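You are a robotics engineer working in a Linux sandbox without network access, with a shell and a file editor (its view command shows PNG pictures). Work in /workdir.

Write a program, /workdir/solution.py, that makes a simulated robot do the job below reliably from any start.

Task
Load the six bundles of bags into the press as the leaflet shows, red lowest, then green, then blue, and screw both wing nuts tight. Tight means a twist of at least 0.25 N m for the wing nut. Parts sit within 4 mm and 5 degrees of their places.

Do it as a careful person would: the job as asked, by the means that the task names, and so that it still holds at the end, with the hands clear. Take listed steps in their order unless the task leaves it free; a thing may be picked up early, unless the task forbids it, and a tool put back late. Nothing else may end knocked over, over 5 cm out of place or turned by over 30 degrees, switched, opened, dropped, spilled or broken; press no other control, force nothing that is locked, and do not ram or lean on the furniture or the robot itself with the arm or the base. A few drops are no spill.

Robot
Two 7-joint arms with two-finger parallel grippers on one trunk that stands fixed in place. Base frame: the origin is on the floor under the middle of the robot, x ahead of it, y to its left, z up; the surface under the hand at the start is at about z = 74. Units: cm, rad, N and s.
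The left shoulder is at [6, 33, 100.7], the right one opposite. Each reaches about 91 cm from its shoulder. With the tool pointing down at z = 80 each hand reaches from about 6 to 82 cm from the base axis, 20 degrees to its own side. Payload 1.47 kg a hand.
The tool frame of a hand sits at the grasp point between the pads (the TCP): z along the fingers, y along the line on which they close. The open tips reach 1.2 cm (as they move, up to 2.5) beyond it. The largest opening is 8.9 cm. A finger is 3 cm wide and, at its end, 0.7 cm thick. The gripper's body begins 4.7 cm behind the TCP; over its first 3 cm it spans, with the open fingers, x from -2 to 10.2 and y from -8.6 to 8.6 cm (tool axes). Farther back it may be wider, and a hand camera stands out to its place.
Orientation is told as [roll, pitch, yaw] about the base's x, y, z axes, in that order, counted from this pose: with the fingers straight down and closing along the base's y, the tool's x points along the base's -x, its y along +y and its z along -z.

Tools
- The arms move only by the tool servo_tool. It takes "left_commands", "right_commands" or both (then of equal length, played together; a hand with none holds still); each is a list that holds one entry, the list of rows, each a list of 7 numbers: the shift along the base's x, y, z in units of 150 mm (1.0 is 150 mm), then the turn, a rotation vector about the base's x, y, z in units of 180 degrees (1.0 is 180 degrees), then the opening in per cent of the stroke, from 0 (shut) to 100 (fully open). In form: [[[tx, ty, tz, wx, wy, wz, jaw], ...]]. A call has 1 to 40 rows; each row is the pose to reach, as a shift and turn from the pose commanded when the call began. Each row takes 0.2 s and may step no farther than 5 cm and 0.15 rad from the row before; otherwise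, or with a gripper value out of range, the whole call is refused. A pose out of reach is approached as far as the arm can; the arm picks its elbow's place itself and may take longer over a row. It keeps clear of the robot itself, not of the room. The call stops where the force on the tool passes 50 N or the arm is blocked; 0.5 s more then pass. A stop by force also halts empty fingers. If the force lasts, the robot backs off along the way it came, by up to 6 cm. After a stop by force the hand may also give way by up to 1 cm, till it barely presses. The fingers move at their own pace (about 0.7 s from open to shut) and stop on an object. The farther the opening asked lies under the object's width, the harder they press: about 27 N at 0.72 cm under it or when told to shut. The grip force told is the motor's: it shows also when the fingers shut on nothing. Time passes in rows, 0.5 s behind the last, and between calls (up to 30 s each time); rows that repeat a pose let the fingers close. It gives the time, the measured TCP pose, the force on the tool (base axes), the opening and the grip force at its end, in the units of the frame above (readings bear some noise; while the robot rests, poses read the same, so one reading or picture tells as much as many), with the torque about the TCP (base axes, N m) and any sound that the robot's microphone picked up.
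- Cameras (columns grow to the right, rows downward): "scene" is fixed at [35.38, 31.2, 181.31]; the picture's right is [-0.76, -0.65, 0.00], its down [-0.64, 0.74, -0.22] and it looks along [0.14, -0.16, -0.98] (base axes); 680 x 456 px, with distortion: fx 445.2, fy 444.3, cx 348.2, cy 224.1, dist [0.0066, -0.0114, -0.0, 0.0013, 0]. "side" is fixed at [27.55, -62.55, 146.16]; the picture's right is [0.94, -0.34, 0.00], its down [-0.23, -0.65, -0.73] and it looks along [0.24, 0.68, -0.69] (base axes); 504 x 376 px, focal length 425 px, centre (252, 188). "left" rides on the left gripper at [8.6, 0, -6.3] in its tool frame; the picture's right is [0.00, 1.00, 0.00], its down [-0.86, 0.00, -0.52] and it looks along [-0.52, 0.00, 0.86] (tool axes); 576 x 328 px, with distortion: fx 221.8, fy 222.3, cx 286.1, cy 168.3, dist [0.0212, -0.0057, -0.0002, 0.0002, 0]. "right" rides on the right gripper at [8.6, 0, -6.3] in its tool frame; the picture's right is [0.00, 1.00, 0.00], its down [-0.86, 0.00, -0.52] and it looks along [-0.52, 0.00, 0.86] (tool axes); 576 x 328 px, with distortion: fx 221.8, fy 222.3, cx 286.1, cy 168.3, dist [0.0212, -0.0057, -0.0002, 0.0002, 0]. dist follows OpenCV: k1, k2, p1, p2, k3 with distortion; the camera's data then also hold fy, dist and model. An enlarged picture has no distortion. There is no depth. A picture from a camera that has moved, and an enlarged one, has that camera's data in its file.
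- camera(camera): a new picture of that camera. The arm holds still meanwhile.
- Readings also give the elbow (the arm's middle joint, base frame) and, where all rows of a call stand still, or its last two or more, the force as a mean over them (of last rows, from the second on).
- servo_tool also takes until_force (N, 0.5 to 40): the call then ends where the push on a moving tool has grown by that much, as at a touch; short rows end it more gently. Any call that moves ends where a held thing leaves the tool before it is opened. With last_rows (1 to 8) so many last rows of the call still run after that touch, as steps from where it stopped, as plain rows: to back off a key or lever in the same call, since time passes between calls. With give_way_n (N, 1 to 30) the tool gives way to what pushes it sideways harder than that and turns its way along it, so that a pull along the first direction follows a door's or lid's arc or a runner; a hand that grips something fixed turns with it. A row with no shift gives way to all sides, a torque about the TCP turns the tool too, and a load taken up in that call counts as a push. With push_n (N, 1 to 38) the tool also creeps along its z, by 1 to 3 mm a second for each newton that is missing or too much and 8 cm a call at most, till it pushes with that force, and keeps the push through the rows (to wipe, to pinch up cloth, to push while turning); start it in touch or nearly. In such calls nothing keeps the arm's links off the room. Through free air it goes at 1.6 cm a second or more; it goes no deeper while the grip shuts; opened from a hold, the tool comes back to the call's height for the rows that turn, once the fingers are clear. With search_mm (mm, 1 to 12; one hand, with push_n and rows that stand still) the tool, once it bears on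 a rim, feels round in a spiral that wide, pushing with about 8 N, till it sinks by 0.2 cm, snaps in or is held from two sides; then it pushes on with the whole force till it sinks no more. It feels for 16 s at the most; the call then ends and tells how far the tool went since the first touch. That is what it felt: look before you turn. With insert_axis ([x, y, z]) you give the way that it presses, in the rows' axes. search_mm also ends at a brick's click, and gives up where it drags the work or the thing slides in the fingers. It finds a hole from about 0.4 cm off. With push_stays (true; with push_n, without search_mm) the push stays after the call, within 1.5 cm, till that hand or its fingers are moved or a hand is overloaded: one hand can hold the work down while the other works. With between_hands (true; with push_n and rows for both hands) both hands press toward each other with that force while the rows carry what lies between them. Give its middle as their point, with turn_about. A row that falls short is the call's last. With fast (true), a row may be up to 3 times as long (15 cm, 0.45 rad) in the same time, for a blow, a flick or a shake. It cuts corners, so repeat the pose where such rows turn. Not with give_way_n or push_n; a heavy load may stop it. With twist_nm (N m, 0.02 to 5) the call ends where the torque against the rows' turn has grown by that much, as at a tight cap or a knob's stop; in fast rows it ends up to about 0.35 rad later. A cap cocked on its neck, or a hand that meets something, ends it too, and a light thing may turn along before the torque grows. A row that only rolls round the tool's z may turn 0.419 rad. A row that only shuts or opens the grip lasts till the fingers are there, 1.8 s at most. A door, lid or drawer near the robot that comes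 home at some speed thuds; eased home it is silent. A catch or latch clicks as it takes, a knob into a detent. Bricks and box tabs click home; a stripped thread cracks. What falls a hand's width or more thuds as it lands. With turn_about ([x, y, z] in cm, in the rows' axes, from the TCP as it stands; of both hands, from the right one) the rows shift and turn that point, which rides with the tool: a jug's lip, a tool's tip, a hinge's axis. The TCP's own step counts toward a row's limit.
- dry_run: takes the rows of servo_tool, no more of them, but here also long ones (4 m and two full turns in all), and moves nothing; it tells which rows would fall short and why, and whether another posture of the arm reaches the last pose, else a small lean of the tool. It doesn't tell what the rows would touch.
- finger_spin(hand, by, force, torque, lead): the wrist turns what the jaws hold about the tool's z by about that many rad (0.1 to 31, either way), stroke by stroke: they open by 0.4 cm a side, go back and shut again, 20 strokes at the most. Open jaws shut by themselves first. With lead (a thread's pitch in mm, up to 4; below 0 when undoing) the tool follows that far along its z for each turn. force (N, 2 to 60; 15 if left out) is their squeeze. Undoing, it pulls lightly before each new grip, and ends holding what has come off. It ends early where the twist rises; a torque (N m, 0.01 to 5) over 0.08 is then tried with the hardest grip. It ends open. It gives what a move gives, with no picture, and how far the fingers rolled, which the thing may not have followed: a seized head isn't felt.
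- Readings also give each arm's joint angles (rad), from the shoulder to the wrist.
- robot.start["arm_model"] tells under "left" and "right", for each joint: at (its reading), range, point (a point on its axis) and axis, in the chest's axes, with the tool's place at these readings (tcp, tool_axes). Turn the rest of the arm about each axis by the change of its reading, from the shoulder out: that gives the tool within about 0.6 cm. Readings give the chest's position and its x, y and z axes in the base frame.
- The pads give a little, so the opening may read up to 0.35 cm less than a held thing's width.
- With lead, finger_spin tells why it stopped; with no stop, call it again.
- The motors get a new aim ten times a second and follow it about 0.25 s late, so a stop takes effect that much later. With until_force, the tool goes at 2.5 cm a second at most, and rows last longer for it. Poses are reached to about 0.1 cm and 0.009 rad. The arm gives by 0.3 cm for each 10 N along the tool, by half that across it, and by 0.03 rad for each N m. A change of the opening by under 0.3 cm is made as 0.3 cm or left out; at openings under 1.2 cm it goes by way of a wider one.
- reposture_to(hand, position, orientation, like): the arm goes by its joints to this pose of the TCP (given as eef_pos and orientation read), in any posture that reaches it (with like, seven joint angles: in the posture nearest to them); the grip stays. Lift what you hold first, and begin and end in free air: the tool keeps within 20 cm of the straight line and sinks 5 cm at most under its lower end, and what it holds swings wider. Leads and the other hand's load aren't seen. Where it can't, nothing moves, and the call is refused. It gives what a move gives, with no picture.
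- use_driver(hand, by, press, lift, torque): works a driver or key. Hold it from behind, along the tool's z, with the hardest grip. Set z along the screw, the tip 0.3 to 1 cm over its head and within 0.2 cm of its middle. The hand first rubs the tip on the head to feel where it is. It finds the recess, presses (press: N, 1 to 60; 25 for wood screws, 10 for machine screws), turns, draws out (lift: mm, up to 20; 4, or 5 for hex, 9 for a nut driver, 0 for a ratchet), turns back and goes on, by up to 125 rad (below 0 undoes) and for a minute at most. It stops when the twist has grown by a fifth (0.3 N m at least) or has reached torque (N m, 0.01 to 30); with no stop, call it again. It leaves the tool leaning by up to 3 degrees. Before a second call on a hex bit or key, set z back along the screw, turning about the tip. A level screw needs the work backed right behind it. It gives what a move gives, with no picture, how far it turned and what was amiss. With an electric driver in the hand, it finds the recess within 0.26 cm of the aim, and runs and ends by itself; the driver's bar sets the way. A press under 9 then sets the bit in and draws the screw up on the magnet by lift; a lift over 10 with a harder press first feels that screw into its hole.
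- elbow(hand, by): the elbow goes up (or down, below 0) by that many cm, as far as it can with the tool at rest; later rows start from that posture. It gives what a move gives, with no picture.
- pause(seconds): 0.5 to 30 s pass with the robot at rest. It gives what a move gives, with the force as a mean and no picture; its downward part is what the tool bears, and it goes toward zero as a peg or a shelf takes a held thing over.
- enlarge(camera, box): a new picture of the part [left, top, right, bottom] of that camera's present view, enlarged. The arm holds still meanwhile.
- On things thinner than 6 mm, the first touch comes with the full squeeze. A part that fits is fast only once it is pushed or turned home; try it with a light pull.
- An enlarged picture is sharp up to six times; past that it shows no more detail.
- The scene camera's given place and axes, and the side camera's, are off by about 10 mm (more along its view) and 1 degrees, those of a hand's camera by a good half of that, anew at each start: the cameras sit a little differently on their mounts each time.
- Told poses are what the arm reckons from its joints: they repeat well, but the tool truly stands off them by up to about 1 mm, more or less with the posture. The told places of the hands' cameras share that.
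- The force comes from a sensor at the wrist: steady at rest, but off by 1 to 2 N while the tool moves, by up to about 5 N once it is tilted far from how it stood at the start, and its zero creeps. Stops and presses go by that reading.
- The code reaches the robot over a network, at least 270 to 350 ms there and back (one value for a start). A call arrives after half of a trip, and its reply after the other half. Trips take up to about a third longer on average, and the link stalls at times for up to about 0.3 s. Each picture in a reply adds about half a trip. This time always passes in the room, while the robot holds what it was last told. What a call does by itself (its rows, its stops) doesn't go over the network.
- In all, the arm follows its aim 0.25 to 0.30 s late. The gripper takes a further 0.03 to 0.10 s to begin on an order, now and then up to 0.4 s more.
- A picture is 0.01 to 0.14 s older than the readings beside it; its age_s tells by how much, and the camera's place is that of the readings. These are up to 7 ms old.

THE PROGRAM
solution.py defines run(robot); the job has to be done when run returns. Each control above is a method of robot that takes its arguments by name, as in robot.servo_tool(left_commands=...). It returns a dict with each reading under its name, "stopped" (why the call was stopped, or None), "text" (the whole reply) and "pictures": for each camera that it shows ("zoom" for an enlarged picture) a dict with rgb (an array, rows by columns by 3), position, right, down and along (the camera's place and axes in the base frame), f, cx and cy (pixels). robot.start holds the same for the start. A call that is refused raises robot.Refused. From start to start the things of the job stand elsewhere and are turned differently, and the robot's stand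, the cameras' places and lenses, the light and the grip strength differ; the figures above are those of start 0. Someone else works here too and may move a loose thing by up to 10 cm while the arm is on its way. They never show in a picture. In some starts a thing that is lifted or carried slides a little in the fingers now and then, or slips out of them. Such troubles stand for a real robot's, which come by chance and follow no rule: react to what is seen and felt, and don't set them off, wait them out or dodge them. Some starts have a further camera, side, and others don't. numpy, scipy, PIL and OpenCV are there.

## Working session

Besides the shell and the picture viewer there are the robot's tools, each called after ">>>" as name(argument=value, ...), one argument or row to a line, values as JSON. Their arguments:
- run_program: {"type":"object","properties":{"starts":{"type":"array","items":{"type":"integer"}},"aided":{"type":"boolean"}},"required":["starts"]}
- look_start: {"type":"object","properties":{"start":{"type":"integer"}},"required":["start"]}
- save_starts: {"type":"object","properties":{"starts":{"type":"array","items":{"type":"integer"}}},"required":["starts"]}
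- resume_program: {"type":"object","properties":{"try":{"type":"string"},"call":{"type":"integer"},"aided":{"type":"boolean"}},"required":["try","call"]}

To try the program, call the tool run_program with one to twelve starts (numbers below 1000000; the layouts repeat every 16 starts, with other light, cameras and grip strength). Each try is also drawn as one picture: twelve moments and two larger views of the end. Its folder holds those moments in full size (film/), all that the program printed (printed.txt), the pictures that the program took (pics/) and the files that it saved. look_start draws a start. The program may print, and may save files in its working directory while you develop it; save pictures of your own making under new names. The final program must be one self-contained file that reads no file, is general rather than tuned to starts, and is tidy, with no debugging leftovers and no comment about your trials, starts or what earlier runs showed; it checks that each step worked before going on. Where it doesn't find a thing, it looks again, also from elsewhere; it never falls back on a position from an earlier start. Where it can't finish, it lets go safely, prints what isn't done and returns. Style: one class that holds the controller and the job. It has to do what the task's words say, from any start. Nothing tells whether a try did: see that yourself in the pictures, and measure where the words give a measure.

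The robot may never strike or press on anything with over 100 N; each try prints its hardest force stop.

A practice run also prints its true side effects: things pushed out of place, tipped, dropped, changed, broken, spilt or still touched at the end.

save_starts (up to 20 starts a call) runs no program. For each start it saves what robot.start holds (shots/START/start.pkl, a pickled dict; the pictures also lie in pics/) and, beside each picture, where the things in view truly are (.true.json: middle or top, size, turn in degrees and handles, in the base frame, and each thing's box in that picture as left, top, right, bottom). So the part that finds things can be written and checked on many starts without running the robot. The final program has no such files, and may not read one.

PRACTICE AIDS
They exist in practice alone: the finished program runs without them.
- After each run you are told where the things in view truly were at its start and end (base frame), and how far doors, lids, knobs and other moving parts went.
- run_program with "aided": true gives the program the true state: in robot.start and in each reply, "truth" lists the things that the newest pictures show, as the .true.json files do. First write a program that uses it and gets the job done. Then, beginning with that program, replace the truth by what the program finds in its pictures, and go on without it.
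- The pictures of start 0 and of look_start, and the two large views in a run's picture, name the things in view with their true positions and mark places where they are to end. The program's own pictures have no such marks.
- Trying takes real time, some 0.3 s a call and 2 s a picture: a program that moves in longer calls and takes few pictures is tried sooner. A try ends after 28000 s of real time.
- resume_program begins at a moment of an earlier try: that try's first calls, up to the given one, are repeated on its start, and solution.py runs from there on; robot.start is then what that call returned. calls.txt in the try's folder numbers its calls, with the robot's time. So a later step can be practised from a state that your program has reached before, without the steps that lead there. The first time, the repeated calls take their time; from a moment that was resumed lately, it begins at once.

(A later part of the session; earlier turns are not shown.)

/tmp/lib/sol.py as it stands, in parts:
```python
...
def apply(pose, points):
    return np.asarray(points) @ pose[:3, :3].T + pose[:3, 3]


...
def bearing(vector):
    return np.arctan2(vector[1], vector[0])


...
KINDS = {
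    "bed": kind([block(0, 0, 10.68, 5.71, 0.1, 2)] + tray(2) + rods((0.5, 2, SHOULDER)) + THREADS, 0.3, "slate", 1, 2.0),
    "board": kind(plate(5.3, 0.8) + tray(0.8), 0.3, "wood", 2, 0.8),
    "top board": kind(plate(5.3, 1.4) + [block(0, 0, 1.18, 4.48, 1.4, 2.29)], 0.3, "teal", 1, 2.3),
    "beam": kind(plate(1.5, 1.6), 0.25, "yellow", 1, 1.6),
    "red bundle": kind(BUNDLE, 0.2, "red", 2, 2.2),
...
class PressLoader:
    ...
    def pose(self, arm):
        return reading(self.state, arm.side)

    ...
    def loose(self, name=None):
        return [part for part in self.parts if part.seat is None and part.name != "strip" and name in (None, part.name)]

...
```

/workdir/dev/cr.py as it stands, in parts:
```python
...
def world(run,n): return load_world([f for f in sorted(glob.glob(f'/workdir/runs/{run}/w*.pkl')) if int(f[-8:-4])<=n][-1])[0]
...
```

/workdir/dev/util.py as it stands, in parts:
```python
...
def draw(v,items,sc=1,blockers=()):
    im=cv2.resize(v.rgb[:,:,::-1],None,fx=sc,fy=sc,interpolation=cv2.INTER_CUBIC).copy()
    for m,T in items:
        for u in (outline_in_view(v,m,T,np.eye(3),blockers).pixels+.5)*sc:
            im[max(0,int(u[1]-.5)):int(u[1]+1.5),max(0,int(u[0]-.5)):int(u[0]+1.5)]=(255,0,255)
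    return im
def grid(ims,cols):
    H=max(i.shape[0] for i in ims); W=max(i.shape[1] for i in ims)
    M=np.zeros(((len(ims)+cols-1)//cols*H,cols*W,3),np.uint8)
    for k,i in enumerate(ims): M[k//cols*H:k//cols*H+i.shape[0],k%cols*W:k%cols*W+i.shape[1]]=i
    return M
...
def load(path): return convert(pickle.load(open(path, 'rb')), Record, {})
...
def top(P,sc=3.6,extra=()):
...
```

>>> save_starts(
  starts=[220,221,222,223,224,225,226,227,228,229,230,231,232,233,234,235,236,237,238,239],
)

```text
shots/220: start.pkl, pics/000_scene.true.json, pics/000_right.true.json, pics/000_left.true.json, pics/000_side.true.json
shots/221: start.pkl, pics/000_scene.true.json, pics/000_right.true.json, pics/000_left.true.json, pics/000_side.true.json
shots/222: start.pkl, pics/000_scene.true.json, pics/000_right.true.json, pics/000_left.true.json, pics/000_side.true.json
shots/223: start.pkl, pics/000_scene.true.json, pics/000_right.true.json, pics/000_left.true.json, pics/000_side.true.json
shots/224: start.pkl, pics/000_scene.true.json, pics/000_right.true.json, pics/000_left.true.json, pics/000_side.true.json
shots/225: start.pkl, pics/000_scene.true.json, pics/000_right.true.json, pics/000_left.true.json, pics/000_side.true.json
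shots/226: start.pkl, pics/000_scene.true.json, pics/000_right.true.json, pics/000_left.true.json, pics/000_side.true.json
shots/227: start.pkl, pics/000_scene.true.json, pics/000_right.true.json, pics/000_left.true.json, pics/000_side.true.json
shots/228: start.pkl, pics/000_scene.true.json, pics/000_right.true.json, pics/000_left.true.json, pics/000_side.true.json
shots/229: start.pkl, pics/000_scene.true.json, pics/000_right.true.json, pics/000_left.true.json, pics/000_side.true.json
shots/230: start.pkl, pics/000_scene.true.json, pics/000_right.true.json, pics/000_left.true.json, pics/000_side.true.json
shots/231: start.pkl, pics/000_scene.true.json, pics/000_right.true.json, pics/000_left.true.json, pics/000_side.true.json
shots/232: start.pkl, pics/000_scene.true.json, pics/000_right.true.json, pics/000_left.true.json, pics/000_side.true.json
shots/233: start.pkl, pics/000_scene.true.json, pics/000_right.true.json, pics/000_left.true.json, pics/000_side.true.json
shots/234: start.pkl, pics/000_scene.true.json, pics/000_right.true.json, pics/000_left.true.json, pics/000_side.true.json
shots/235: start.pkl, pics/000_scene.true.json, pics/000_right.true.json, pics/000_left.true.json, pics/000_side.true.json
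shots/236: start.pkl, pics/000_scene.true.json, pics/000_right.true.json, pics/000_left.true.json, pics/000_side.true.json
shots/237: start.pkl, pics/000_scene.true.json, pics/000_right.true.json, pics/000_left.true.json, pics/000_side.true.json
shots/238: start.pkl, pics/000_scene.true.json, pics/000_right.true.json, pics/000_left.true.json, pics/000_side.true.json
shots/239: start.pkl, pics/000_scene.true.json, pics/000_right.true.json, pics/000_left.true.json, pics/000_side.true.json
```

```bash
cd /workdir; W=170 dev/lg 023_start48 465 512
```

```text
465 t=1106.1 r p=[ 60.79 18.22 103.98] F=[-1.2 -1.4 -1.4] T=[ 0.23 -0.22 0.08] gap=0.0 g=18.0
466 reposture_to {hand: right} t=1108.7 r p=[ 81.26 -21.04 104.04] F=[-0.7 -1.5 -0.8] T=[ 0.16 -0.15 0.18] gap=0.0 g=17.7
467 t=1111.7 r p=[ 81.34 -21.39 86.79] F=[-1.3 -2. -1. ] T=[ 0.2 -0.22 0.25] gap=0.0 g=17.7
468 enlarge {camera: right, box: [149, 128, 437, 292]}
469 t=1113.7 r p=[ 81.33 -21.29 86.77] F=[-1.2 -1.9 -1.3] T=[ 0.17 -0.23 0.23] gap=0.0 g=17.7
470 {until_force: 2.5} t=1118.3 r p=[ 81.31 -21.21 78.68] F=[-1.6 -1.9 0. ] T=[ 0.16 -0.28 0.22] gap=0.0 g=18.5 TOUCH r18
471 {push_n: 4, insert_axis: [0, 0, -1]} t=1124.1 r p=[ 81.32 -33.03 76.82] F=[-2.5 0.5 3.5] T=[ 0.22 -0.22 0.22] gap=0.0 g=17.4
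472 t=1126.8 r p=[ 81.21 -33.23 86.35] F=[-1.1 -1.8 -1.3] T=[ 0.16 -0.23 0.22] gap=0.0 g=17.8
473 t=1129.4 r p=[ 81.3 -21.15 104.02] F=[-1.1 -1.8 -1.1] T=[ 0.18 -0.21 0.22] gap=0.0 g=17.5
474 t=1131.3 r p=[ 81.31 -21.13 104.02] F=[-1.2 -1.9 -0.9] T=[ 0.2 -0.21 0.23] gap=8.83 g=0.0
475 reposture_to {hand: right} t=1134.2 r p=[ 77.37 -32.76 105. ] F=[-1.1 -1.8 -1.3] T=[ 0.23 -0.23 0.17] gap=8.83 g=0.1
476 camera {camera: right}
## fit nut sup 0.57 n 263 moved [0.13 0.26 0. ] [ 0. 0. 21.1] vs truth [ -3.17 -14.19 0.31] yaw -163.9/64.0
## fit nut sup 0.59 n 266 moved [-0.29 0.24 0. ] [-0. 0. 4.3] vs truth [-16.59 -33.46 0.31] yaw 164.3/64.0
## fit nut sup 0.63 n 268 moved [-0.34 0.5 -0.07] [-15. -1. 23.5] vs truth [-16.93 -32.96 0.24] yaw -171.8/64.0
## fit nut sup 0.63 n 268 moved [-0.34 0.5 -0.07] [-15. -1. 23.5] vs truth [-16.93 -32.96 0.24] yaw -171.8/64.0
## fit nut sup 0.88 n 258 moved [-0.03 0.25 -0. ] [-0. -0. -0.5] vs truth [ -3.58 -14.71 0.05] yaw 9.5/64.0
## fit nut sup 0.88 n 257 moved [-0.04 0.27 0.01] [-0. -0. 1.9] vs truth [ -3.59 -14.69 0.06] yaw 11.9/64.0
## fit nut sup 0.86 n 245 moved [-0.05 0.25 0. ] [-0. 0. -2.8] vs truth [ -3.59 -14.71 0.05] yaw 7.2/64.0
## fit nut sup 0.94 n 236 moved [-0.05 0.33 0. ] [ 0. 0. -0.1] vs truth [ -3.6 -14.63 -0.1 ] yaw 9.9/64.0
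## fit nut sup 0.74 n 253 moved [ 0.37 0.3 -0. ] [ 0. -0. 5.8] vs truth [-16.93 -33.91 0.05] yaw 35.8/64.0
## fit nut sup 0.74 n 240 moved [ 0.4 0.24 -0.01] [ 0. -0. 5.8] vs truth [-16.89 -33.97 0.04] yaw 35.8/64.0
## fit nut sup 0.62 n 248 moved [ 0.36 0.44 -0. ] [-0. 0. 3.7] vs truth [-16.93 -33.77 0.05] yaw 33.7/64.0
## fit nut sup 0.61 n 246 moved [ 0.04 0.94 -0. ] [ 0. -0. 11.3] vs truth [-17.26 -33.27 -0.1 ] yaw 41.3/64.0
## fit nut sup 0.74 n 250 moved [-0.02 0.13 -0.07] [ 3.6 -2.7 -4. ] vs truth [-16.95 -33.78 -0.03] yaw 31.7/64.0
## fit nut sup 0.74 n 250 moved [-0.02 0.13 -0.07] [ 3.6 -2.7 -4. ] vs truth [-16.95 -33.78 -0.03] yaw 31.7/64.0
## dump 476 advance nut
477 t=1143.4 r p=[ 77.4 -32.9 105.02] F=[-1.1 -1.7 -1.2] T=[ 0.21 -0.22 0.17] gap=0.0 g=16.1
478 reposture_to {hand: right} t=1146.3 r p=[ 80.2 -9.36 103.99] F=[-1. -1.7 -1.4] T=[ 0.28 -0.21 0.09] gap=0.0 g=16.4
479 t=1149.5 r p=[83.95 -7.83 86.73] F=[-0.6 -1.6 -1.8] T=[ 0.29 -0.2 0.12] gap=0.0 g=16.2
480 enlarge {camera: right, box: [152, 146, 440, 310]}
481 t=1151.5 r p=[84.08 -8.02 86.72] F=[-0.7 -1.3 -1.5] T=[ 0.23 -0.18 0.09] gap=0.0 g=16.4
482 {until_force: 2.5} t=1156.2 r p=[84. -7.95 78.65] F=[-0.6 -1.5 -1.1] T=[ 0.27 -0.2 0.09] gap=0.0 g=16.0 TOUCH r18
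483 {push_n: 4, insert_axis: [0, 0, -1]} t=1160.4 r p=[ 80.5 -14.79 76.77] F=[0.2 1.8 3.9] T=[ 0.37 -0.2 0.1 ] gap=0.0 g=15.9
484 t=1163.0 r p=[ 80.3 -15.1 86.03] F=[-0.7 -1.3 -1.3] T=[ 0.22 -0.17 0.08] gap=0.0 g=16.2
485 t=1165.8 r p=[ 80.17 -9.26 104.1 ] F=[-0.8 -1.4 -1.4] T=[ 0.23 -0.19 0.1 ] gap=0.0 g=16.6
486 t=1167.6 r p=[ 80.19 -9.22 103.99] F=[-0.9 -1.2 -1.3] T=[ 0.21 -0.19 0.08] gap=8.88 g=0.1
487 reposture_to {hand: right} t=1169.7 r p=[ 76.37 -15.49 105.07] F=[-0.7 -1.5 -1.6] T=[ 0.21 -0.19 0.14] gap=8.88 g=0.1
488 camera {camera: right}
## fit nut sup 0.48 n 272 moved [-0.17 0.05 -0. ] [ 0. 0. -15.1] vs truth [-0.72 -0.5 0.31] yaw 69.9/64.0
## fit nut sup 0.49 n 269 moved [-0.4 0.11 -0. ] [-0. 0. 24.2] vs truth [1.05 1.56 0.31] yaw 24.2/64.0
## fit nut sup 0.91 n 251 moved [-0.15 0.05 -0. ] [ 0. -0. 3.4] vs truth [ 0.05 -0.01 0.05] yaw 63.4/64.0
## fit nut sup 0.80 n 258 moved [-0.19 -0.01 0. ] [ 0. -0. 2.8] vs truth [ 0.02 -0.06 0.05] yaw 62.8/64.0
## fit nut sup 0.91 n 244 moved [-0.17 0.03 -0. ] [-0. 0. 4.9] vs truth [ 0.04 -0.03 0.05] yaw 64.9/64.0
## fit nut sup 0.78 n 250 moved [-0.15 0.07 0. ] [ 0. -0. 5.1] vs truth [ 0.05 0.02 -0.1 ] yaw 65.1/64.0
## dump 488 advance nut
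489 t=1176.4 r p=[ 76.37 -15.49 105.01] F=[-1. -1.5 -1.5] T=[ 0.23 -0.24 0.14] gap=0.0 g=17.6
490 reposture_to {hand: right} t=1180.2 r p=[ 81.09 -21.78 104.05] F=[-1.3 -1.7 -0.6] T=[ 0.17 -0.2 0.22] gap=0.0 g=18.1
491 t=1182.5 r p=[ 80.98 -21.71 86.92] F=[-1.5 -1.9 -0.8] T=[ 0.2 -0.23 0.25] gap=0.0 g=17.3
492 enlarge {camera: right, box: [138, 0, 426, 164]}
## fit nut sup 0.33 n 245 moved [-0.1 0.19 -0. ] [ 0. 0. -11.7] vs truth [ -3.7 -13.54 0.05] yaw -1.9/64.0
## fit nut sup 0.33 n 232 moved [-0.15 0.42 -0. ] [-0. -0. -7.7] vs truth [ -3.75 -13.31 0.05] yaw 2.1/64.0
## fit nut sup 0.31 n 246 moved [ 0.12 -0.33 0.01] [0. 0. 4.2] vs truth [ -3.47 -14.07 0.06] yaw 14.1/64.0
## fit nut sup 0.96 n 225 moved [-0.07 -0.04 -0.02] [-0.1 -0. 2.2] vs truth [ -3.67 -13.78 -0.12] yaw 12.1/64.0
493 t=1184.7 r p=[ 80.92 -21.78 86.96] F=[-1. -1.6 -1.6] T=[ 0.14 -0.24 0.21] gap=0.0 g=17.9
494 {until_force: 2.5} t=1189.1 r p=[ 80.97 -21.81 78.87] F=[-1.7 -1.5 -1.6] T=[ 0.13 -0.3 0.21] gap=0.0 g=17.5 TOUCH r18
495 {push_n: 4, insert_axis: [0, 0, -1]} t=1195.0 r p=[ 81.05 -33.58 77.38] F=[-1. 0.7 3.8] T=[ 0.13 -0.24 0.22] gap=0.0 g=17.6
496 t=1197.6 r p=[ 80.94 -33.86 86.48] F=[-1.4 -1.6 -0.7] T=[ 0.16 -0.23 0.2 ] gap=0.0 g=17.6
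497 t=1200.4 r p=[ 81.05 -21.7 104.04] F=[-1. -1.8 -1.1] T=[ 0.19 -0.2 0.21] gap=0.0 g=18.1
498 t=1202.7 r p=[ 81.05 -21.73 104.03] F=[-1. -1.7 -0.9] T=[ 0.18 -0.19 0.21] gap=8.88 g=0.1
499 reposture_to {hand: right} t=1206.4 r p=[ 76.96 -33.45 105.05] F=[-1.1 -1.6 -1.4] T=[ 0.2 -0.24 0.17] gap=8.88 g=0.0
500 camera {camera: right}
## fit nut sup 0.67 n 269 moved [-0.24 0.11 0. ] [-0. 0. -2.9] vs truth [ -2.79 -26.69 0.31] yaw 2.1/64.0
## fit nut sup 0.64 n 268 moved [ 0.29 0.25 -0. ] [-0. 0. 3.6] vs truth [-16.76 -32.05 0.31] yaw 178.6/64.0
## fit nut sup 0.61 n 268 moved [ 0.11 0.54 -0.15] [-14.6 2.2 19.7] vs truth [-16.65 -31.51 0.16] yaw -162.1/64.0
## fit nut sup 0.61 n 268 moved [ 0.11 0.54 -0.15] [-14.6 2.2 19.7] vs truth [-16.65 -31.51 0.16] yaw -162.1/64.0
## fit nut sup 0.84 n 238 moved [-0.26 0.04 -0. ] [-0. 0. 3.8] vs truth [ -2.81 -27.02 0.05] yaw 3.8/64.0
## fit nut sup 0.86 n 250 moved [-0.24 0.05 -0. ] [-0. -0. 2.6] vs truth [ -2.79 -27.02 0.05] yaw 2.6/64.0
## fit nut sup 0.86 n 251 moved [-0.26 0.04 -0. ] [0. 0. 3.8] vs truth [ -2.81 -27.02 0.05] yaw 3.8/64.0
## fit nut sup 0.95 n 236 moved [-0.24 -0.09 -0. ] [-0. 0. 3.5] vs truth [ -2.79 -27.15 -0.1 ] yaw 3.5/64.0
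## fit nut sup 0.72 n 253 moved [ 0.17 0.11 -0. ] [ 0. -0. 5.9] vs truth [-16.88 -32.95 0.05] yaw 35.9/64.0
## fit nut sup 0.74 n 227 moved [ 0.16 0.06 -0. ] [ 0. -0. 9.] vs truth [-16.89 -33. 0.05] yaw 39.0/64.0
## fit nut sup 0.71 n 204 moved [ 0.26 0.28 -0. ] [-0. 0. 0.9] vs truth [-16.78 -32.78 0.05] yaw 30.9/64.0
## fit nut sup 0.59 n 258 moved [-0.11 0.29 -0. ] [-0. -0. 3.2] vs truth [-17.15 -32.77 -0.1 ] yaw 33.2/64.0
## fit nut sup 0.78 n 259 moved [ 0.04 0.15 -0.05] [ 5.2 -4.8 -4.8] vs truth [-16.84 -32.81 0. ] yaw 31.0/64.0
## fit nut sup 0.78 n 259 moved [ 0.04 0.15 -0.05] [ 5.2 -4.8 -4.8] vs truth [-16.84 -32.81 0. ] yaw 31.0/64.0
## dump 500 advance nut
501 t=1214.8 r p=[ 76.97 -33.46 105.04] F=[-0.7 -1.7 -1.4] T=[ 0.21 -0.19 0.18] gap=0.0 g=17.7
502 reposture_to {hand: right} t=1217.0 r p=[ 80.13 -10. 104.06] F=[-0.8 -1.4 -1.2] T=[ 0.22 -0.16 0.08] gap=0.0 g=18.0
503 t=1219.5 r p=[83.92 -8.83 86.64] F=[-0.5 -1.2 -1.1] T=[ 0.2 -0.12 0.1 ] gap=0.0 g=18.7
504 enlarge {camera: right, box: [151, 145, 439, 309]}
505 t=1221.4 r p=[83.9 -8.84 86.81] F=[-0.7 -1.2 -1.2] T=[ 0.2 -0.15 0.08] gap=0.0 g=18.0
506 {until_force: 2.5} t=1226.1 r p=[83.96 -8.82 78.58] F=[-0.7 -1.2 -0.8] T=[ 0.17 -0.18 0.06] gap=0.0 g=17.8 TOUCH r18
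507 {push_n: 4, insert_axis: [0, 0, -1]} t=1228.9 r p=[ 79.91 -11.82 77.79] F=[-0.5 -1.3 -1.5] T=[ 0.24 -0.16 0.11] gap=0.0 g=18.1
508 t=1231.3 r p=[ 79.95 -11.86 86.73] F=[-1. -1.5 -1.3] T=[ 0.23 -0.19 0.08] gap=0.0 g=17.1
509 t=1233.6 r p=[ 80.07 -10.04 103.95] F=[-0.9 -1.2 -1.3] T=[ 0.21 -0.18 0.06] gap=0.0 g=18.2
510 t=1235.5 r p=[ 80.06 -9.95 103.96] F=[-0.8 -1. -1.2] T=[ 0.18 -0.17 0.06] gap=8.88 g=0.1
511 reposture_to {hand: right} t=1237.6 r p=[ 76.01 -12.34 105.08] F=[-1.3 -0.7 -1.1] T=[ 0.12 -0.23 0.07] gap=8.88 g=0.1
512 camera {camera: right}
## fit nut sup 0.57 n 270 moved [0.13 0.66 0. ] [0. 0. 4.8] vs truth [-0.22 0.21 0.41] yaw 89.8/62.0
## fit nut sup 0.84 n 238 moved [-0.18 0.02 -0. ] [-0. -0. 1.1] vs truth [-0.02 0.06 0.15] yaw 61.1/62.0
## fit nut sup 0.89 n 250 moved [-0.17 0.01 -0. ] [-0. -0. 2.5] vs truth [-0.01 0.05 0.15] yaw 62.5/62.0
## fit nut sup 0.84 n 250 moved [-0.24 -0.05 -0.01] [-0. -0. 3.6] vs truth [-0.08 -0.01 0.14] yaw 63.6/62.0
## fit nut sup 0.90 n 236 moved [-0.09 -0.08 -0. ] [-0. -0. 2.] vs truth [ 0.06 -0.03 -0. ] yaw 62.0/62.0
## fit nut sup 0.49 n 245 moved [-0.39 0.32 -0. ] [ 0. -0. 8.4] vs truth [-16.49 -42.13 0.15] yaw 58.4/62.0
## fit nut sup 0.45 n 254 moved [-0.25 0.87 -0.02] [-0. 0. 6.1] vs truth [-16.34 -41.59 0.13] yaw 56.1/62.0
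## fit nut sup 0.36 n 231 moved [-0.31 -0.72 0.02] [ 0. 0. -12.5] vs truth [-16.41 -43.18 0.17] yaw 37.5/62.0
## fit nut sup 0.43 n 233 moved [-0.48 -0.33 0.01] [ 0. -0. 7.] vs truth [-16.57 -42.79 0.01] yaw 57.0/62.0
## dump 512 advance nut
```

```bash
cd /workdir; W=150 dev/lg 023_start48 512 790 | grep -v "^## fit" | grep "push_n\|until_force\|MISHAP\|seat\|height"; W=150 dev/lg 023_start48 512 790 | grep  "^## fit nut sup 0.9" | awk '{print $5,$(NF-5),$(NF-4),$(NF-3),$(NF-2),$NF}' | uniq | head -5; cd dev; python - <<'E'
from cr import *
for n in (464,476,488,500,512,524,536,548,560,578,590,602,614,626,638,650,662,674,686,698,710,729,757,773):
    P=world('023_start48',n); print(n,[(p.name,apply(p.pose,KINDS['nut'].shape.middle).round(1).tolist(),int(np.degrees(bearing(p.pose[:3,2]))),p.moves) for p in P.loose('nut')])
P=world('023_start48',464); cv2.imwrite('/tmp/a.png',top(P,5))
E
```

```text
518 {until_force: 2.5} t=1255.4 r p=[ 81.58 -34.72 78.92] F=[-1.5 -1.6 -0.4] T=[ 0.13 -0.18 0.27] gap=0.0 g=16.7 TOUCH r18
519 {push_n: 4, insert_axis: [0, 0, -1]} t=1258.4 r p=[ 76.72 -34.36 76.75] F=[ 0.7 -2. 1.6] T=[ 0.08 -0.27 0.29] gap=0.0 g=16.3
530 {until_force: 2.5} t=1284.9 r p=[82.91 -9.86 78.95] F=[-1.3 -1.7 -0.8] T=[ 0.19 -0.2 0.17] gap=0.0 g=18.0 TOUCH r18
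531 {push_n: 4, insert_axis: [0, 0, -1]} t=1287.7 r p=[ 79.08 -12.64 76.8 ] F=[ 1.6 -0.6 3.2] T=[ 0.23 -0.34 0.2 ] gap=0.0 g=18.2
542 {until_force: 2.5} t=1314.3 r p=[ 81.68 -34.92 78.73] F=[-1. -2. -0.6] T=[ 0.13 -0.21 0.3 ] gap=0.0 g=18.2 TOUCH r18
543 {push_n: 4, insert_axis: [0, 0, -1]} t=1317.2 r p=[ 76.94 -34.51 78.55] F=[ 1.3 -1.3 4.6] T=[ 0.1 -0.26 0.26] gap=0.0 g=17.8
554 {until_force: 2.5} t=1345.2 r p=[ 83.1 -10.04 78.97] F=[-1.1 -1.6 -1.1] T=[ 0.15 -0.22 0.16] gap=0.0 g=17.5 TOUCH r18
555 {push_n: 4, insert_axis: [0, 0, -1]} t=1348.2 r p=[ 79.28 -12.7 76.84] F=[1.4 0.4 4.3] T=[ 0.19 -0.23 0.15] gap=0.0 g=17.7
## MISHAP the nut has rolled
572 {until_force: 2.5} t=1387.3 r p=[ 83.21 -10.14 78.95] F=[-0.8 -1.7 -0.9] T=[ 0.19 -0.16 0.18] gap=0.0 g=16.8 TOUCH r18
573 {push_n: 4, insert_axis: [0, 0, -1]} t=1389.2 r p=[ 81.23 -11.63 77.73] F=[-0.9 -1.8 -0.9] T=[ 0.2 -0.17 0.18] gap=0.0 g=17.5
584 {until_force: 2.5} t=1415.8 r p=[83.42 -9.81 79.03] F=[-1.1 -1.8 -0.7] T=[ 0.19 -0.19 0.19] gap=0.0 g=17.5 TOUCH r18
585 {push_n: 4, insert_axis: [0, 0, -1]} t=1418.8 r p=[ 79.55 -12.59 76.83] F=[0.8 0.3 3.4] T=[ 0.2 -0.24 0.17] gap=0.0 g=17.8
596 {until_force: 2.5} t=1444.8 r p=[82.97 -9.96 78.62] F=[-0.6 -1.5 -0.4] T=[ 0.16 -0.14 0.15] gap=0.0 g=16.7 TOUCH r18
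597 {push_n: 4, insert_axis: [0, 0, -1]} t=1447.8 r p=[ 79.15 -12.81 76.81] F=[1. 0. 2.4] T=[ 0.2 -0.22 0.16] gap=0.0 g=16.0
608 {until_force: 2.5} t=1475.2 r p=[ 84.32 -10.22 78.97] F=[-0.6 -1.3 -1.1] T=[ 0.16 -0.16 0.15] gap=0.0 g=17.8 TOUCH r18
609 {push_n: 4, insert_axis: [0, 0, -1]} t=1478.2 r p=[ 79.72 -11.12 76.82] F=[ 2.1 -0.3 3.8] T=[ 0.14 -0.27 0.13] gap=0.0 g=18.3
620 {until_force: 2.5} t=1504.0 r p=[ 84.2 -10.09 78.84] F=[-0.9 -1.8 -1. ] T=[ 0.22 -0.19 0.19] gap=0.0 g=16.6 TOUCH r18
621 {push_n: 4, insert_axis: [0, 0, -1]} t=1507.0 r p=[ 79.61 -10.99 76.82] F=[ 2.6 -1.6 4.2] T=[ 0.22 -0.32 0.2 ] gap=0.0 g=15.9
632 {until_force: 2.5} t=1535.5 r p=[ 84.52 -10.39 78.96] F=[-0.6 -1.6 -1.3] T=[ 0.23 -0.17 0.15] gap=0.0 g=16.1 TOUCH r18
633 {push_n: 4, insert_axis: [0, 0, -1]} t=1538.4 r p=[ 79.89 -11.21 76.79] F=[ 2.4 -1.3 3.1] T=[ 0.29 -0.26 0.18] gap=0.0 g=16.3
644 {until_force: 2.5} t=1565.1 r p=[ 84.86 -10.25 79.01] F=[-0.7 -1.1 -0.4] T=[ 0.17 -0.19 0.11] gap=0.0 g=15.7 TOUCH r18
645 {push_n: 4, insert_axis: [0, 0, -1]} t=1568.2 r p=[ 80.08 -11.16 76.82] F=[ 1.5 -1.3 1.6] T=[ 0.28 -0.21 0.15] gap=0.0 g=18.3
656 {until_force: 2.5} t=1593.3 r p=[ 84.52 -10.39 78.64] F=[-1.1 -1.5 -0.7] T=[ 0.2 -0.19 0.13] gap=0.0 g=15.7 TOUCH r18
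657 {push_n: 4, insert_axis: [0, 0, -1]} t=1596.3 r p=[ 79.7 -11.28 76.83] F=[ 0.9 -1.5 1.6] T=[ 0.24 -0.16 0.17] gap=0.0 g=15.6
668 {until_force: 2.5} t=1622.4 r p=[ 85.48 -10.19 78.88] F=[-0.9 -1.7 -1.4] T=[ 0.28 -0.24 0.15] gap=0.0 g=18.2 TOUCH r18
669 {push_n: 4, insert_axis: [0, 0, -1]} t=1625.2 r p=[ 80.48 -11.18 77.15] F=[-0.9 -1.5 -1. ] T=[ 0.21 -0.19 0.14] gap=0.0 g=17.4
680 {until_force: 2.5} t=1650.4 r p=[ 84.77 -11.09 78.78] F=[-0.7 -1.6 -0.8] T=[ 0.23 -0.15 0.11] gap=0.0 g=13.2 TOUCH r18
681 {push_n: 4, insert_axis: [0, 0, -1]} t=1652.4 r p=[ 83.56 -13.14 77.62] F=[-0.8 -1.4 -1.1] T=[ 0.21 -0.15 0.09] gap=0.0 g=13.3
692 {until_force: 2.5} t=1678.9 r p=[ 85.07 -11.35 78.45] F=[-0.7 -1.8 -0.6] T=[ 0.22 -0.14 0.11] gap=0.0 g=18.3 TOUCH r18
693 {push_n: 4, insert_axis: [0, 0, -1]} t=1680.8 r p=[ 83.96 -13.21 78.46] F=[-0.4 0.6 4.6] T=[ 0.31 -0.25 0.09] gap=0.0 g=18.3
704 {until_force: 2.5} t=1708.0 r p=[ 85.4 -12.44 78.99] F=[-1.2 -1.6 -0.4] T=[ 0.21 -0.21 0.12] gap=0.0 g=17.9 TOUCH r18
705 {push_n: 4, insert_axis: [0, 0, -1]} t=1710.0 r p=[ 82.99 -11.77 77.96] F=[-1. -1.4 -0.9] T=[ 0.19 -0.17 0.13] gap=0.0 g=18.0
716 {until_force: 2.5} t=1734.0 r p=[ 86.08 -12.01 76.77] F=[-1.3 -1.8 -1. ] T=[ 0.17 -0.23 0.25] gap=6.0 g=0.0
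725 {until_force: 2.5} t=1753.4 r p=[47.98 10.99 76.87] F=[-1.5 -1.9 -1. ] T=[ 0.25 -0.26 0.23] gap=4.85 g=20.5 TOUCH r10
## height -0.03
735 {until_force: 2.5} t=1777.8 r p=[48.27 10.94 76.37] F=[-1. -0.8 -1.4] T=[ 0.13 -0.13 0.06] gap=6.05 g=0.0
741 {until_force: 8} t=1789.1 r p=[ 48.23 10.65 102.27] F=[-1.2 -0.5 -2.6] T=[ 0.1 -0.11 0.02] gap=4.85 g=19.2
742 {until_force: 8} t=1790.8 r p=[ 48.29 10.32 100.79] F=[-1.1 0.1 -2.2] T=[ 0.02 -0.07 0.04] gap=4.85 g=19.4
743 {until_force: 8} t=1792.4 r p=[48.45 10.1 99.88] F=[-0.8 -0.5 -1.7] T=[ 0.11 -0.04 0. ] gap=4.85 g=19.1
744 {until_force: 8} t=1794.2 r p=[48.84 9.97 99.2 ] F=[-0.7 0.2 -2.2] T=[0.05 0.03 0.04] gap=4.85 g=19.1
745 {until_force: 8} t=1795.9 r p=[49.66 9.62 99.14] F=[-0.8 0.1 -2.2] T=[0.1 0.05 0. ] gap=4.85 g=19.4
746 {until_force: 8} t=1797.5 r p=[50.68 9.37 99.16] F=[-0.9 0. -1.8] T=[ 0.1 0.04 -0.01] gap=4.85 g=19.6
752 {until_force: 2.5} t=1809.5 r p=[64.37 0.63 92.57] F=[-1.2 -0.9 -1.1] T=[ 0.21 0.07 -0.2 ] gap=4.85 g=19.4
## height -0.07
## seat nut 0.93 195 [ 0.07 -0.04 -0.21] 0.7
764 {until_force: 2.5} t=1831.6 r p=[ 77.59 -35.76 76.78] F=[-1. -0.8 -1. ] T=[ 0.06 -0.12 0.12] gap=6.0 g=0.1
## MISHAP the nut is not in the fingers
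## MISHAP the nut has rolled
784 {until_force: 2.5} t=1878.8 r p=[ 77.61 -35.89 76.85] F=[-1.5 -0.7 -1.3] T=[ 0.02 -0.21 0.14] gap=6.05 g=0.1
## MISHAP the nut is not in the fingers
0.90 0.06 -0.03 -0. ] 62.0/62.0
0.95 -1.54 -25.67 -0. ] 1.7/62.0
0.94 [ -6.39 -25.02 0.15] 9.9/63.0
0.92 [ -6.37 -24.99 0.15] 9.5/63.0
0.90 [ -6.38 -24.98 0.15] 10.1/63.0
464 [('nut', [81.5, -21.9, 74.9], -87, 0), ('nut', [85.0, -7.8, 75.0], -27, 0)]
476 [('nut', [85.0, -7.8, 75.0], -27, 0), ('nut', [81.3, -22.3, 74.8], -80, 0)]
488 [('nut', [81.3, -22.3, 74.8], -80, 0), ('nut', [85.0, -8.6, 74.9], -26, 0)]
500 [('nut', [85.0, -8.6, 74.9], -26, 0), ('nut', [82.1, -35.8, 74.8], -86, 0)]
512 [('nut', [82.1, -35.8, 74.8], -86, 0), ('nut', [83.7, -10.2, 74.9], -27, 0)]
524 [('nut', [83.7, -10.2, 74.9], -27, 0), ('nut', [82.2, -35.9, 74.8], -88, 0)]
536 [('nut', [82.2, -35.9, 74.8], -88, 0), ('nut', [83.7, -10.2, 74.8], -28, 0)]
548 [('nut', [83.7, -10.2, 74.8], -28, 0), ('nut', [77.4, -35.1, 74.9], -80, 0)]
560 [('nut', [77.4, -35.1, 74.9], -80, 0), ('nut', [84.0, -10.3, 75.0], -14, 0)]
578 [('nut', [77.5, -35.1, 75.0], -80, 1), ('nut', [84.0, -10.0, 74.8], -27, 0)]
590 [('nut', [77.5, -35.1, 75.0], -80, 1), ('nut', [83.8, -10.3, 75.0], -25, 0)]
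602 [('nut', [77.5, -35.1, 75.0], -80, 1), ('nut', [85.0, -10.5, 74.8], -24, 0)]
614 [('nut', [77.5, -35.1, 75.0], -80, 1), ('nut', [84.9, -10.4, 74.9], -25, 0)]
626 [('nut', [77.5, -35.1, 75.0], -80, 1), ('nut', [85.2, -10.5, 74.8], -25, 0)]
638 [('nut', [77.5, -35.1, 75.0], -80, 1), ('nut', [85.5, -10.4, 74.8], -23, 0)]
650 [('nut', [77.5, -35.1, 75.0], -80, 1), ('nut', [85.3, -10.5, 74.9], -18, 0)]
662 [('nut', [77.5, -35.1, 75.0], -80, 1), ('nut', [86.1, -10.4, 74.8], -22, 0)]
674 [('nut', [77.5, -35.1, 75.0], -80, 1), ('nut', [86.1, -10.4, 74.9], -13, 0)]
686 [('nut', [77.5, -35.1, 75.0], -80, 1), ('nut', [86.4, -10.7, 75.0], -16, 0)]
698 [('nut', [77.5, -35.1, 75.0], -80, 1), ('nut', [86.1, -12.4, 74.8], -12, 0)]
710 [('nut', [77.5, -35.1, 75.0], -80, 1), ('nut', [86.1, -12.0, 75.0], -16, 0)]
729 [('nut', [77.5, -35.1, 75.0], -80, 1), ('nut', [48.0, 11.0, 75.0], 4, 1)]
757 [('nut', [77.5, -35.1, 75.0], -80, 1)]
773 [('nut', [77.4, -35.3, 74.9], -81, 0)]
```

View /workdir/runs/023_start48/film.png

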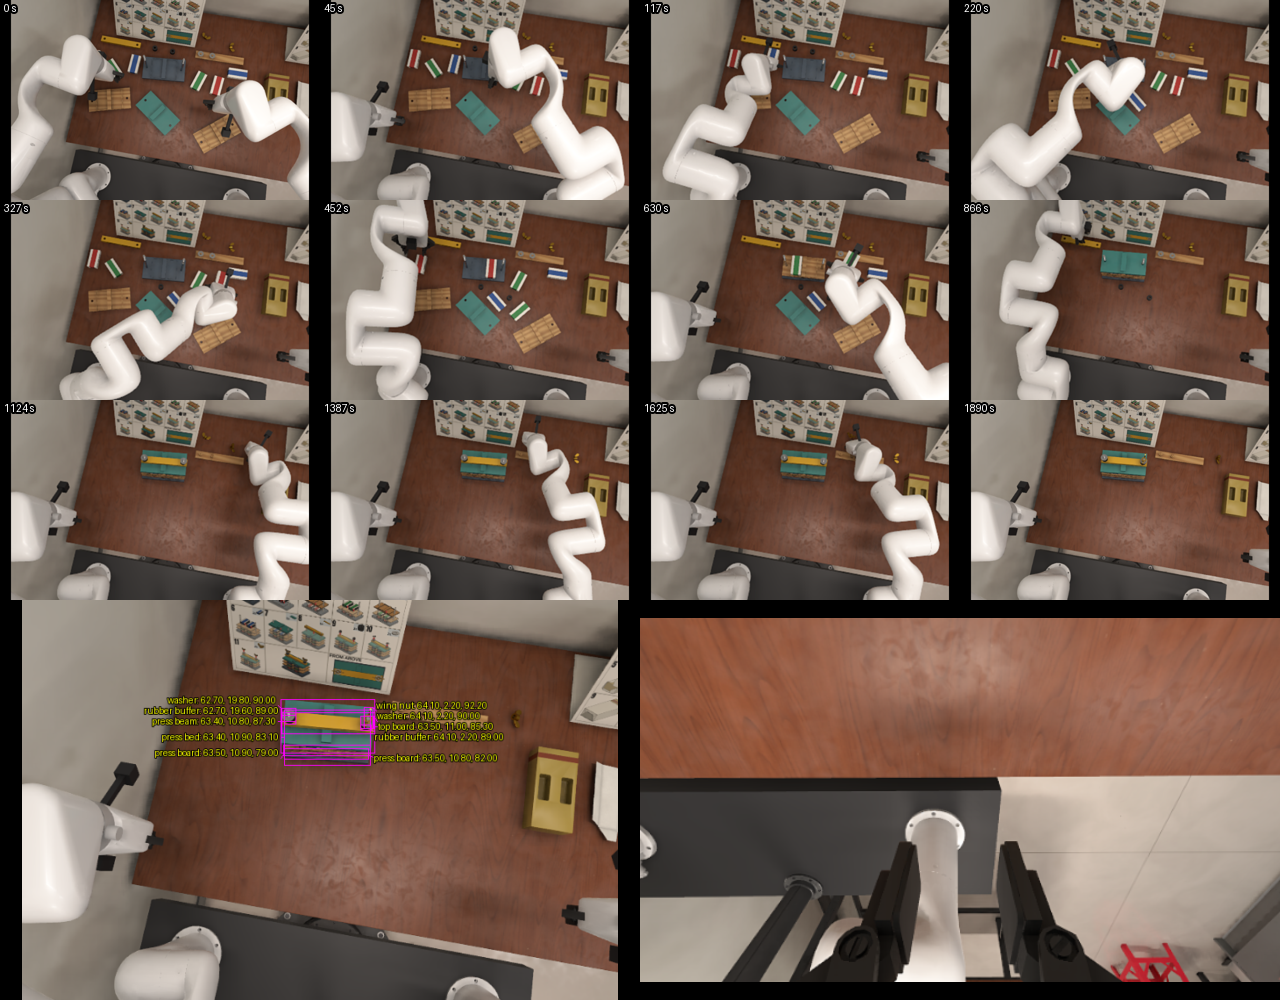

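View /tmp/a.png

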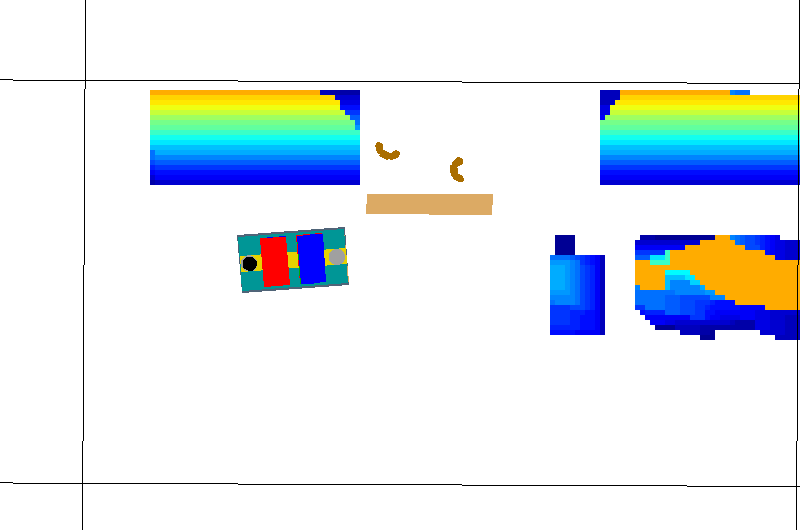

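```bash
cd /workdir; W=170 dev/lg 023_start48 730 790 | grep -v "sup 0.[0-7]" | cut -c1-150 | sed -n '1,12p;36,75p'; cd dev; python - <<'E'
from cr import *
ims=[]
for f in sorted(glob.glob('/workdir/runs/023_start48/fits/07[6-8]*.pkl')):
    d=load(f)
    if d['result'].support>0.8 and d['view'].focal[0]>300 and f[-12:-8] not in [x[0] for x in ims]: ims.append((f[-12:-8],draw(d['view'],[(KINDS['nut'].shape,d['result'].pose)],1))); print(f,d['result'].pose[2,:3])
cv2.imwrite('/tmp/a.png',grid([i for _,i in ims[:6]],2))
E
```

```text
730 t=1763.8 r p=[ 47.91 10.93 103.99] F=[-1.6 -1.6 -0.7] T=[ 0.2 -0.23 0.19] gap=6.05 g=0.0
731 reposture_to {hand: right} t=1769.1 r p=[ 48.3 11.06 104. ] F=[-1.3 -0.7 -1.3] T=[ 0.11 -0.16 0.05] gap=6.0 g=0.1
732 t=1771.5 r p=[48.42 10.95 84.4 ] F=[-1. -0.4 -1.3] T=[ 0.06 -0.13 0.06] gap=6.05 g=0.0
733 enlarge {camera: right, box: [145, 68, 433, 232]}
## fit nut sup 0.88 n 260 moved [-0.06 -0.09 -0.02] [ 0. -0. 0.7] vs truth [-0.05 0.01 0.03] yaw 94.9/95.0
734 t=1773.7 r p=[48.28 11.05 84.33] F=[-0.7 -0.7 -1.1] T=[ 0.11 -0.09 0.04] gap=6.05 g=0.0
735 {until_force: 2.5} t=1777.8 r p=[48.27 10.94 76.37] F=[-1. -0.8 -1.4] T=[ 0.13 -0.13 0.06] gap=6.05 g=0.0
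736 enlarge {camera: right, box: [144, 145, 432, 309]}
737 t=1780.2 r p=[48.27 10.93 76.39] F=[-0.7 -0.8 -0.9] T=[ 0.13 -0.12 0.05] gap=4.85 g=19.7
738 t=1782.4 r p=[48.31 10.89 79.36] F=[-0.8 -0.9 -2.2] T=[ 0.13 -0.11 0.04] gap=4.85 g=19.5
739 t=1784.4 r p=[48.28 10.9 84.42] F=[-1. -0.7 -1.8] T=[ 0.11 -0.12 0.06] gap=4.85 g=19.9
740 t=1786.9 r p=[ 48.33 10.97 104. ] F=[-1.3 -0.4 -1.6] T=[ 0.06 -0.18 0.05] gap=4.85 g=18.8
## seat nut 0.93 195 [ 0.07 -0.04 -0.21] 0.7
757 t=1816.7 r p=[ 64.29 1.26 103.98] F=[-1. -0.7 -2. ] T=[ 0.25 0.07 -0.12] gap=5.4 g=0.0
## dump 757 advance nut
758 t=1818.6 r p=[ 64.28 1.26 104.05] F=[-1.2 -0.4 -1.5] T=[ 0.21 0.06 -0.14] gap=6.0 g=0.0
759 reposture_to {hand: right} t=1820.8 r p=[ 63.22 -12.34 95.62] F=[-0.7 -0.2 -1.8] T=[ 0.16 0. -0.01] gap=6.0 g=0.1
760 reposture_to {hand: right} t=1822.8 r p=[ 68.57 -35.34 104. ] F=[-1.4 -1. -1.4] T=[ 0.06 -0.18 0.12] gap=6.0 g=0.0
761 t=1825.4 r p=[ 77.53 -35.68 84.8 ] F=[-1.4 -0.9 -1.1] T=[ 0.07 -0.19 0.13] gap=6.0 g=0.0
762 enlarge {camera: right, box: [144, 113, 432, 277]}
## fit nut sup 0.88 n 243 moved [ 0.02 -0.03 -0. ] [0. 0. 0.1] vs truth [ 13.39 -37.36 -17.25] yaw 9.6/173.0
763 t=1827.6 r p=[ 77.64 -35.76 84.69] F=[-1.3 -0.4 -1.1] T=[ 0.01 -0.17 0.12] gap=6.0 g=0.0
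764 {until_force: 2.5} t=1831.6 r p=[ 77.59 -35.76 76.78] F=[-1. -0.8 -1. ] T=[ 0.06 -0.12 0.12] gap=6.0 g=0.1
765 enlarge {camera: right, box: [145, 164, 433, 328]}
## fit nut sup 0.86 n 258 moved [-0.02 0.01 -0.06] [ 0. -0. -0.4] vs truth [ 13.37 -37.36 -17.31] yaw 9.2/173.0
766 t=1838.4 r p=[ 77.73 -35.7 77.3 ] F=[-0.8 0. 4.2] T=[ 0.08 -0.09 0.1 ] gap=3.91 g=3.1
## MISHAP the nut is not in the fingers
767 pause {seconds: 1.0} t=1840.2 r p=[ 77.72 -35.7 77.3 ] F=[-0.9 0. 4.4] T=[ 0.08 -0.09 0.1 ] gap=3.91 g=3.0
768 t=1842.1 r p=[ 77.72 -35.69 77.27] F=[-1.4 -0.8 -0.9] T=[ 0.07 -0.18 0.12] gap=5.45 g=0.0
769 t=1844.4 r p=[ 77.57 -35.74 84.29] F=[-1.3 -0.9 -1.2] T=[ 0.07 -0.18 0.11] gap=5.45 g=0.1
770 t=1847.0 r p=[ 68.54 -35.37 104.03] F=[-1.1 -1.1 -1.4] T=[ 0.08 -0.15 0.11] gap=5.45 g=0.0
771 t=1848.6 r p=[ 68.56 -35.38 104.04] F=[-1.2 -1. -1.4] T=[ 0.06 -0.16 0.12] gap=8.83 g=0.1
772 reposture_to {hand: right} t=1851.5 r p=[ 73.65 -35.69 105. ] F=[-1.3 -1.4 -1. ] T=[ 0.17 -0.23 0.16] gap=8.83 g=0.2
773 camera {camera: right}
## fit nut sup 0.95 n 218 moved [-0.22 0.13 -0. ] [ 0. -0. 7.7] vs truth [ 13.28 -37.49 -17.25] yaw 7.7/173.0
## fit nut sup 0.94 n 253 moved [-0.21 0.14 -0. ] [ 0. -0. 8.5] vs truth [ 13.29 -37.47 -17.25] yaw 8.5/173.0
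## fit nut sup 0.93 n 252 moved [-0.19 0.16 -0. ] [-0. -0. 7.2] vs truth [ 13.3 -37.45 -17.25] yaw 7.2/173.0
## fit nut sup 0.80 n 236 moved [-0.2 0.13 -0. ] [-0. 0. 7.1] vs truth [ 13.3 -37.48 -17.4 ] yaw 7.1/173.0
## dump 773 recover 
774 t=1857.3 r p=[ 73.63 -35.67 105.04] F=[-1.6 -1.2 -0.8] T=[ 0.14 -0.26 0.14] gap=6.05 g=0.1
775 reposture_to {hand: right} t=1860.2 r p=[ 68.46 -35.52 103.99] F=[-1.4 -1.1 -0.9] T=[ 0.13 -0.19 0.13] gap=6.05 g=0.0
776 t=1862.9 r p=[ 77.51 -35.78 84.79] F=[-1.4 -0.9 -0.8] T=[ 0.1 -0.19 0.13] gap=6.05 g=0.1
777 enlarge {camera: right, box: [145, 113, 433, 277]}
## fit nut sup 0.86 n 243 moved [ 0.02 -0.06 0. ] [ 0. 0.1 -1.4] vs truth [ 13.31 -37.54 -17.25] yaw 7.0/173.0
## MISHAP the nut has rolled
778 pause {seconds: 1.0} t=1865.4 r p=[ 77.5 -35.78 84.78] F=[-1.6 -0.9 -0.8] T=[ 0.1 -0.21 0.14] gap=6.05 g=0.0
779 t=1868.1 r p=[ 68.47 -35.46 104.02] F=[-1.5 -0.8 -1.2] T=[ 0.05 -0.2 0.13] gap=6.05 g=0.1
## dump 779 recover 
780 reposture_to {hand: right} t=1869.9 r p=[ 68.53 -35.57 104.01] F=[-1.3 -0.7 -1.2] T=[ 0.04 -0.17 0.12] gap=6.05 g=0.0
781 t=1872.6 r p=[ 77.46 -35.85 84.77] F=[-1.2 -1.1 -0.7] T=[ 0.13 -0.15 0.12] gap=6.05 g=0.0
782 enlarge {camera: right, box: [145, 113, 433, 277]}
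## fit nut sup 0.86 n 243 moved [0.03 0.04 0. ] [0. 0.1 0.2] vs truth [ 13.34 -37.49 -17.24] yaw 7.2/173.0
/workdir/runs/023_start48/fits/0762_315.pkl [ 0.308  0.951 -0.001]
/workdir/runs/023_start48/fits/0765_319.pkl [ 0.309  0.951 -0.   ]
/workdir/runs/023_start48/fits/0777_339.pkl [ 0.308  0.951 -0.001]
/workdir/runs/023_start48/fits/0782_343.pkl [ 0.308  0.951 -0.001]
/workdir/runs/023_start48/fits/0785_347.pkl [ 0.309  0.951 -0.001]
```

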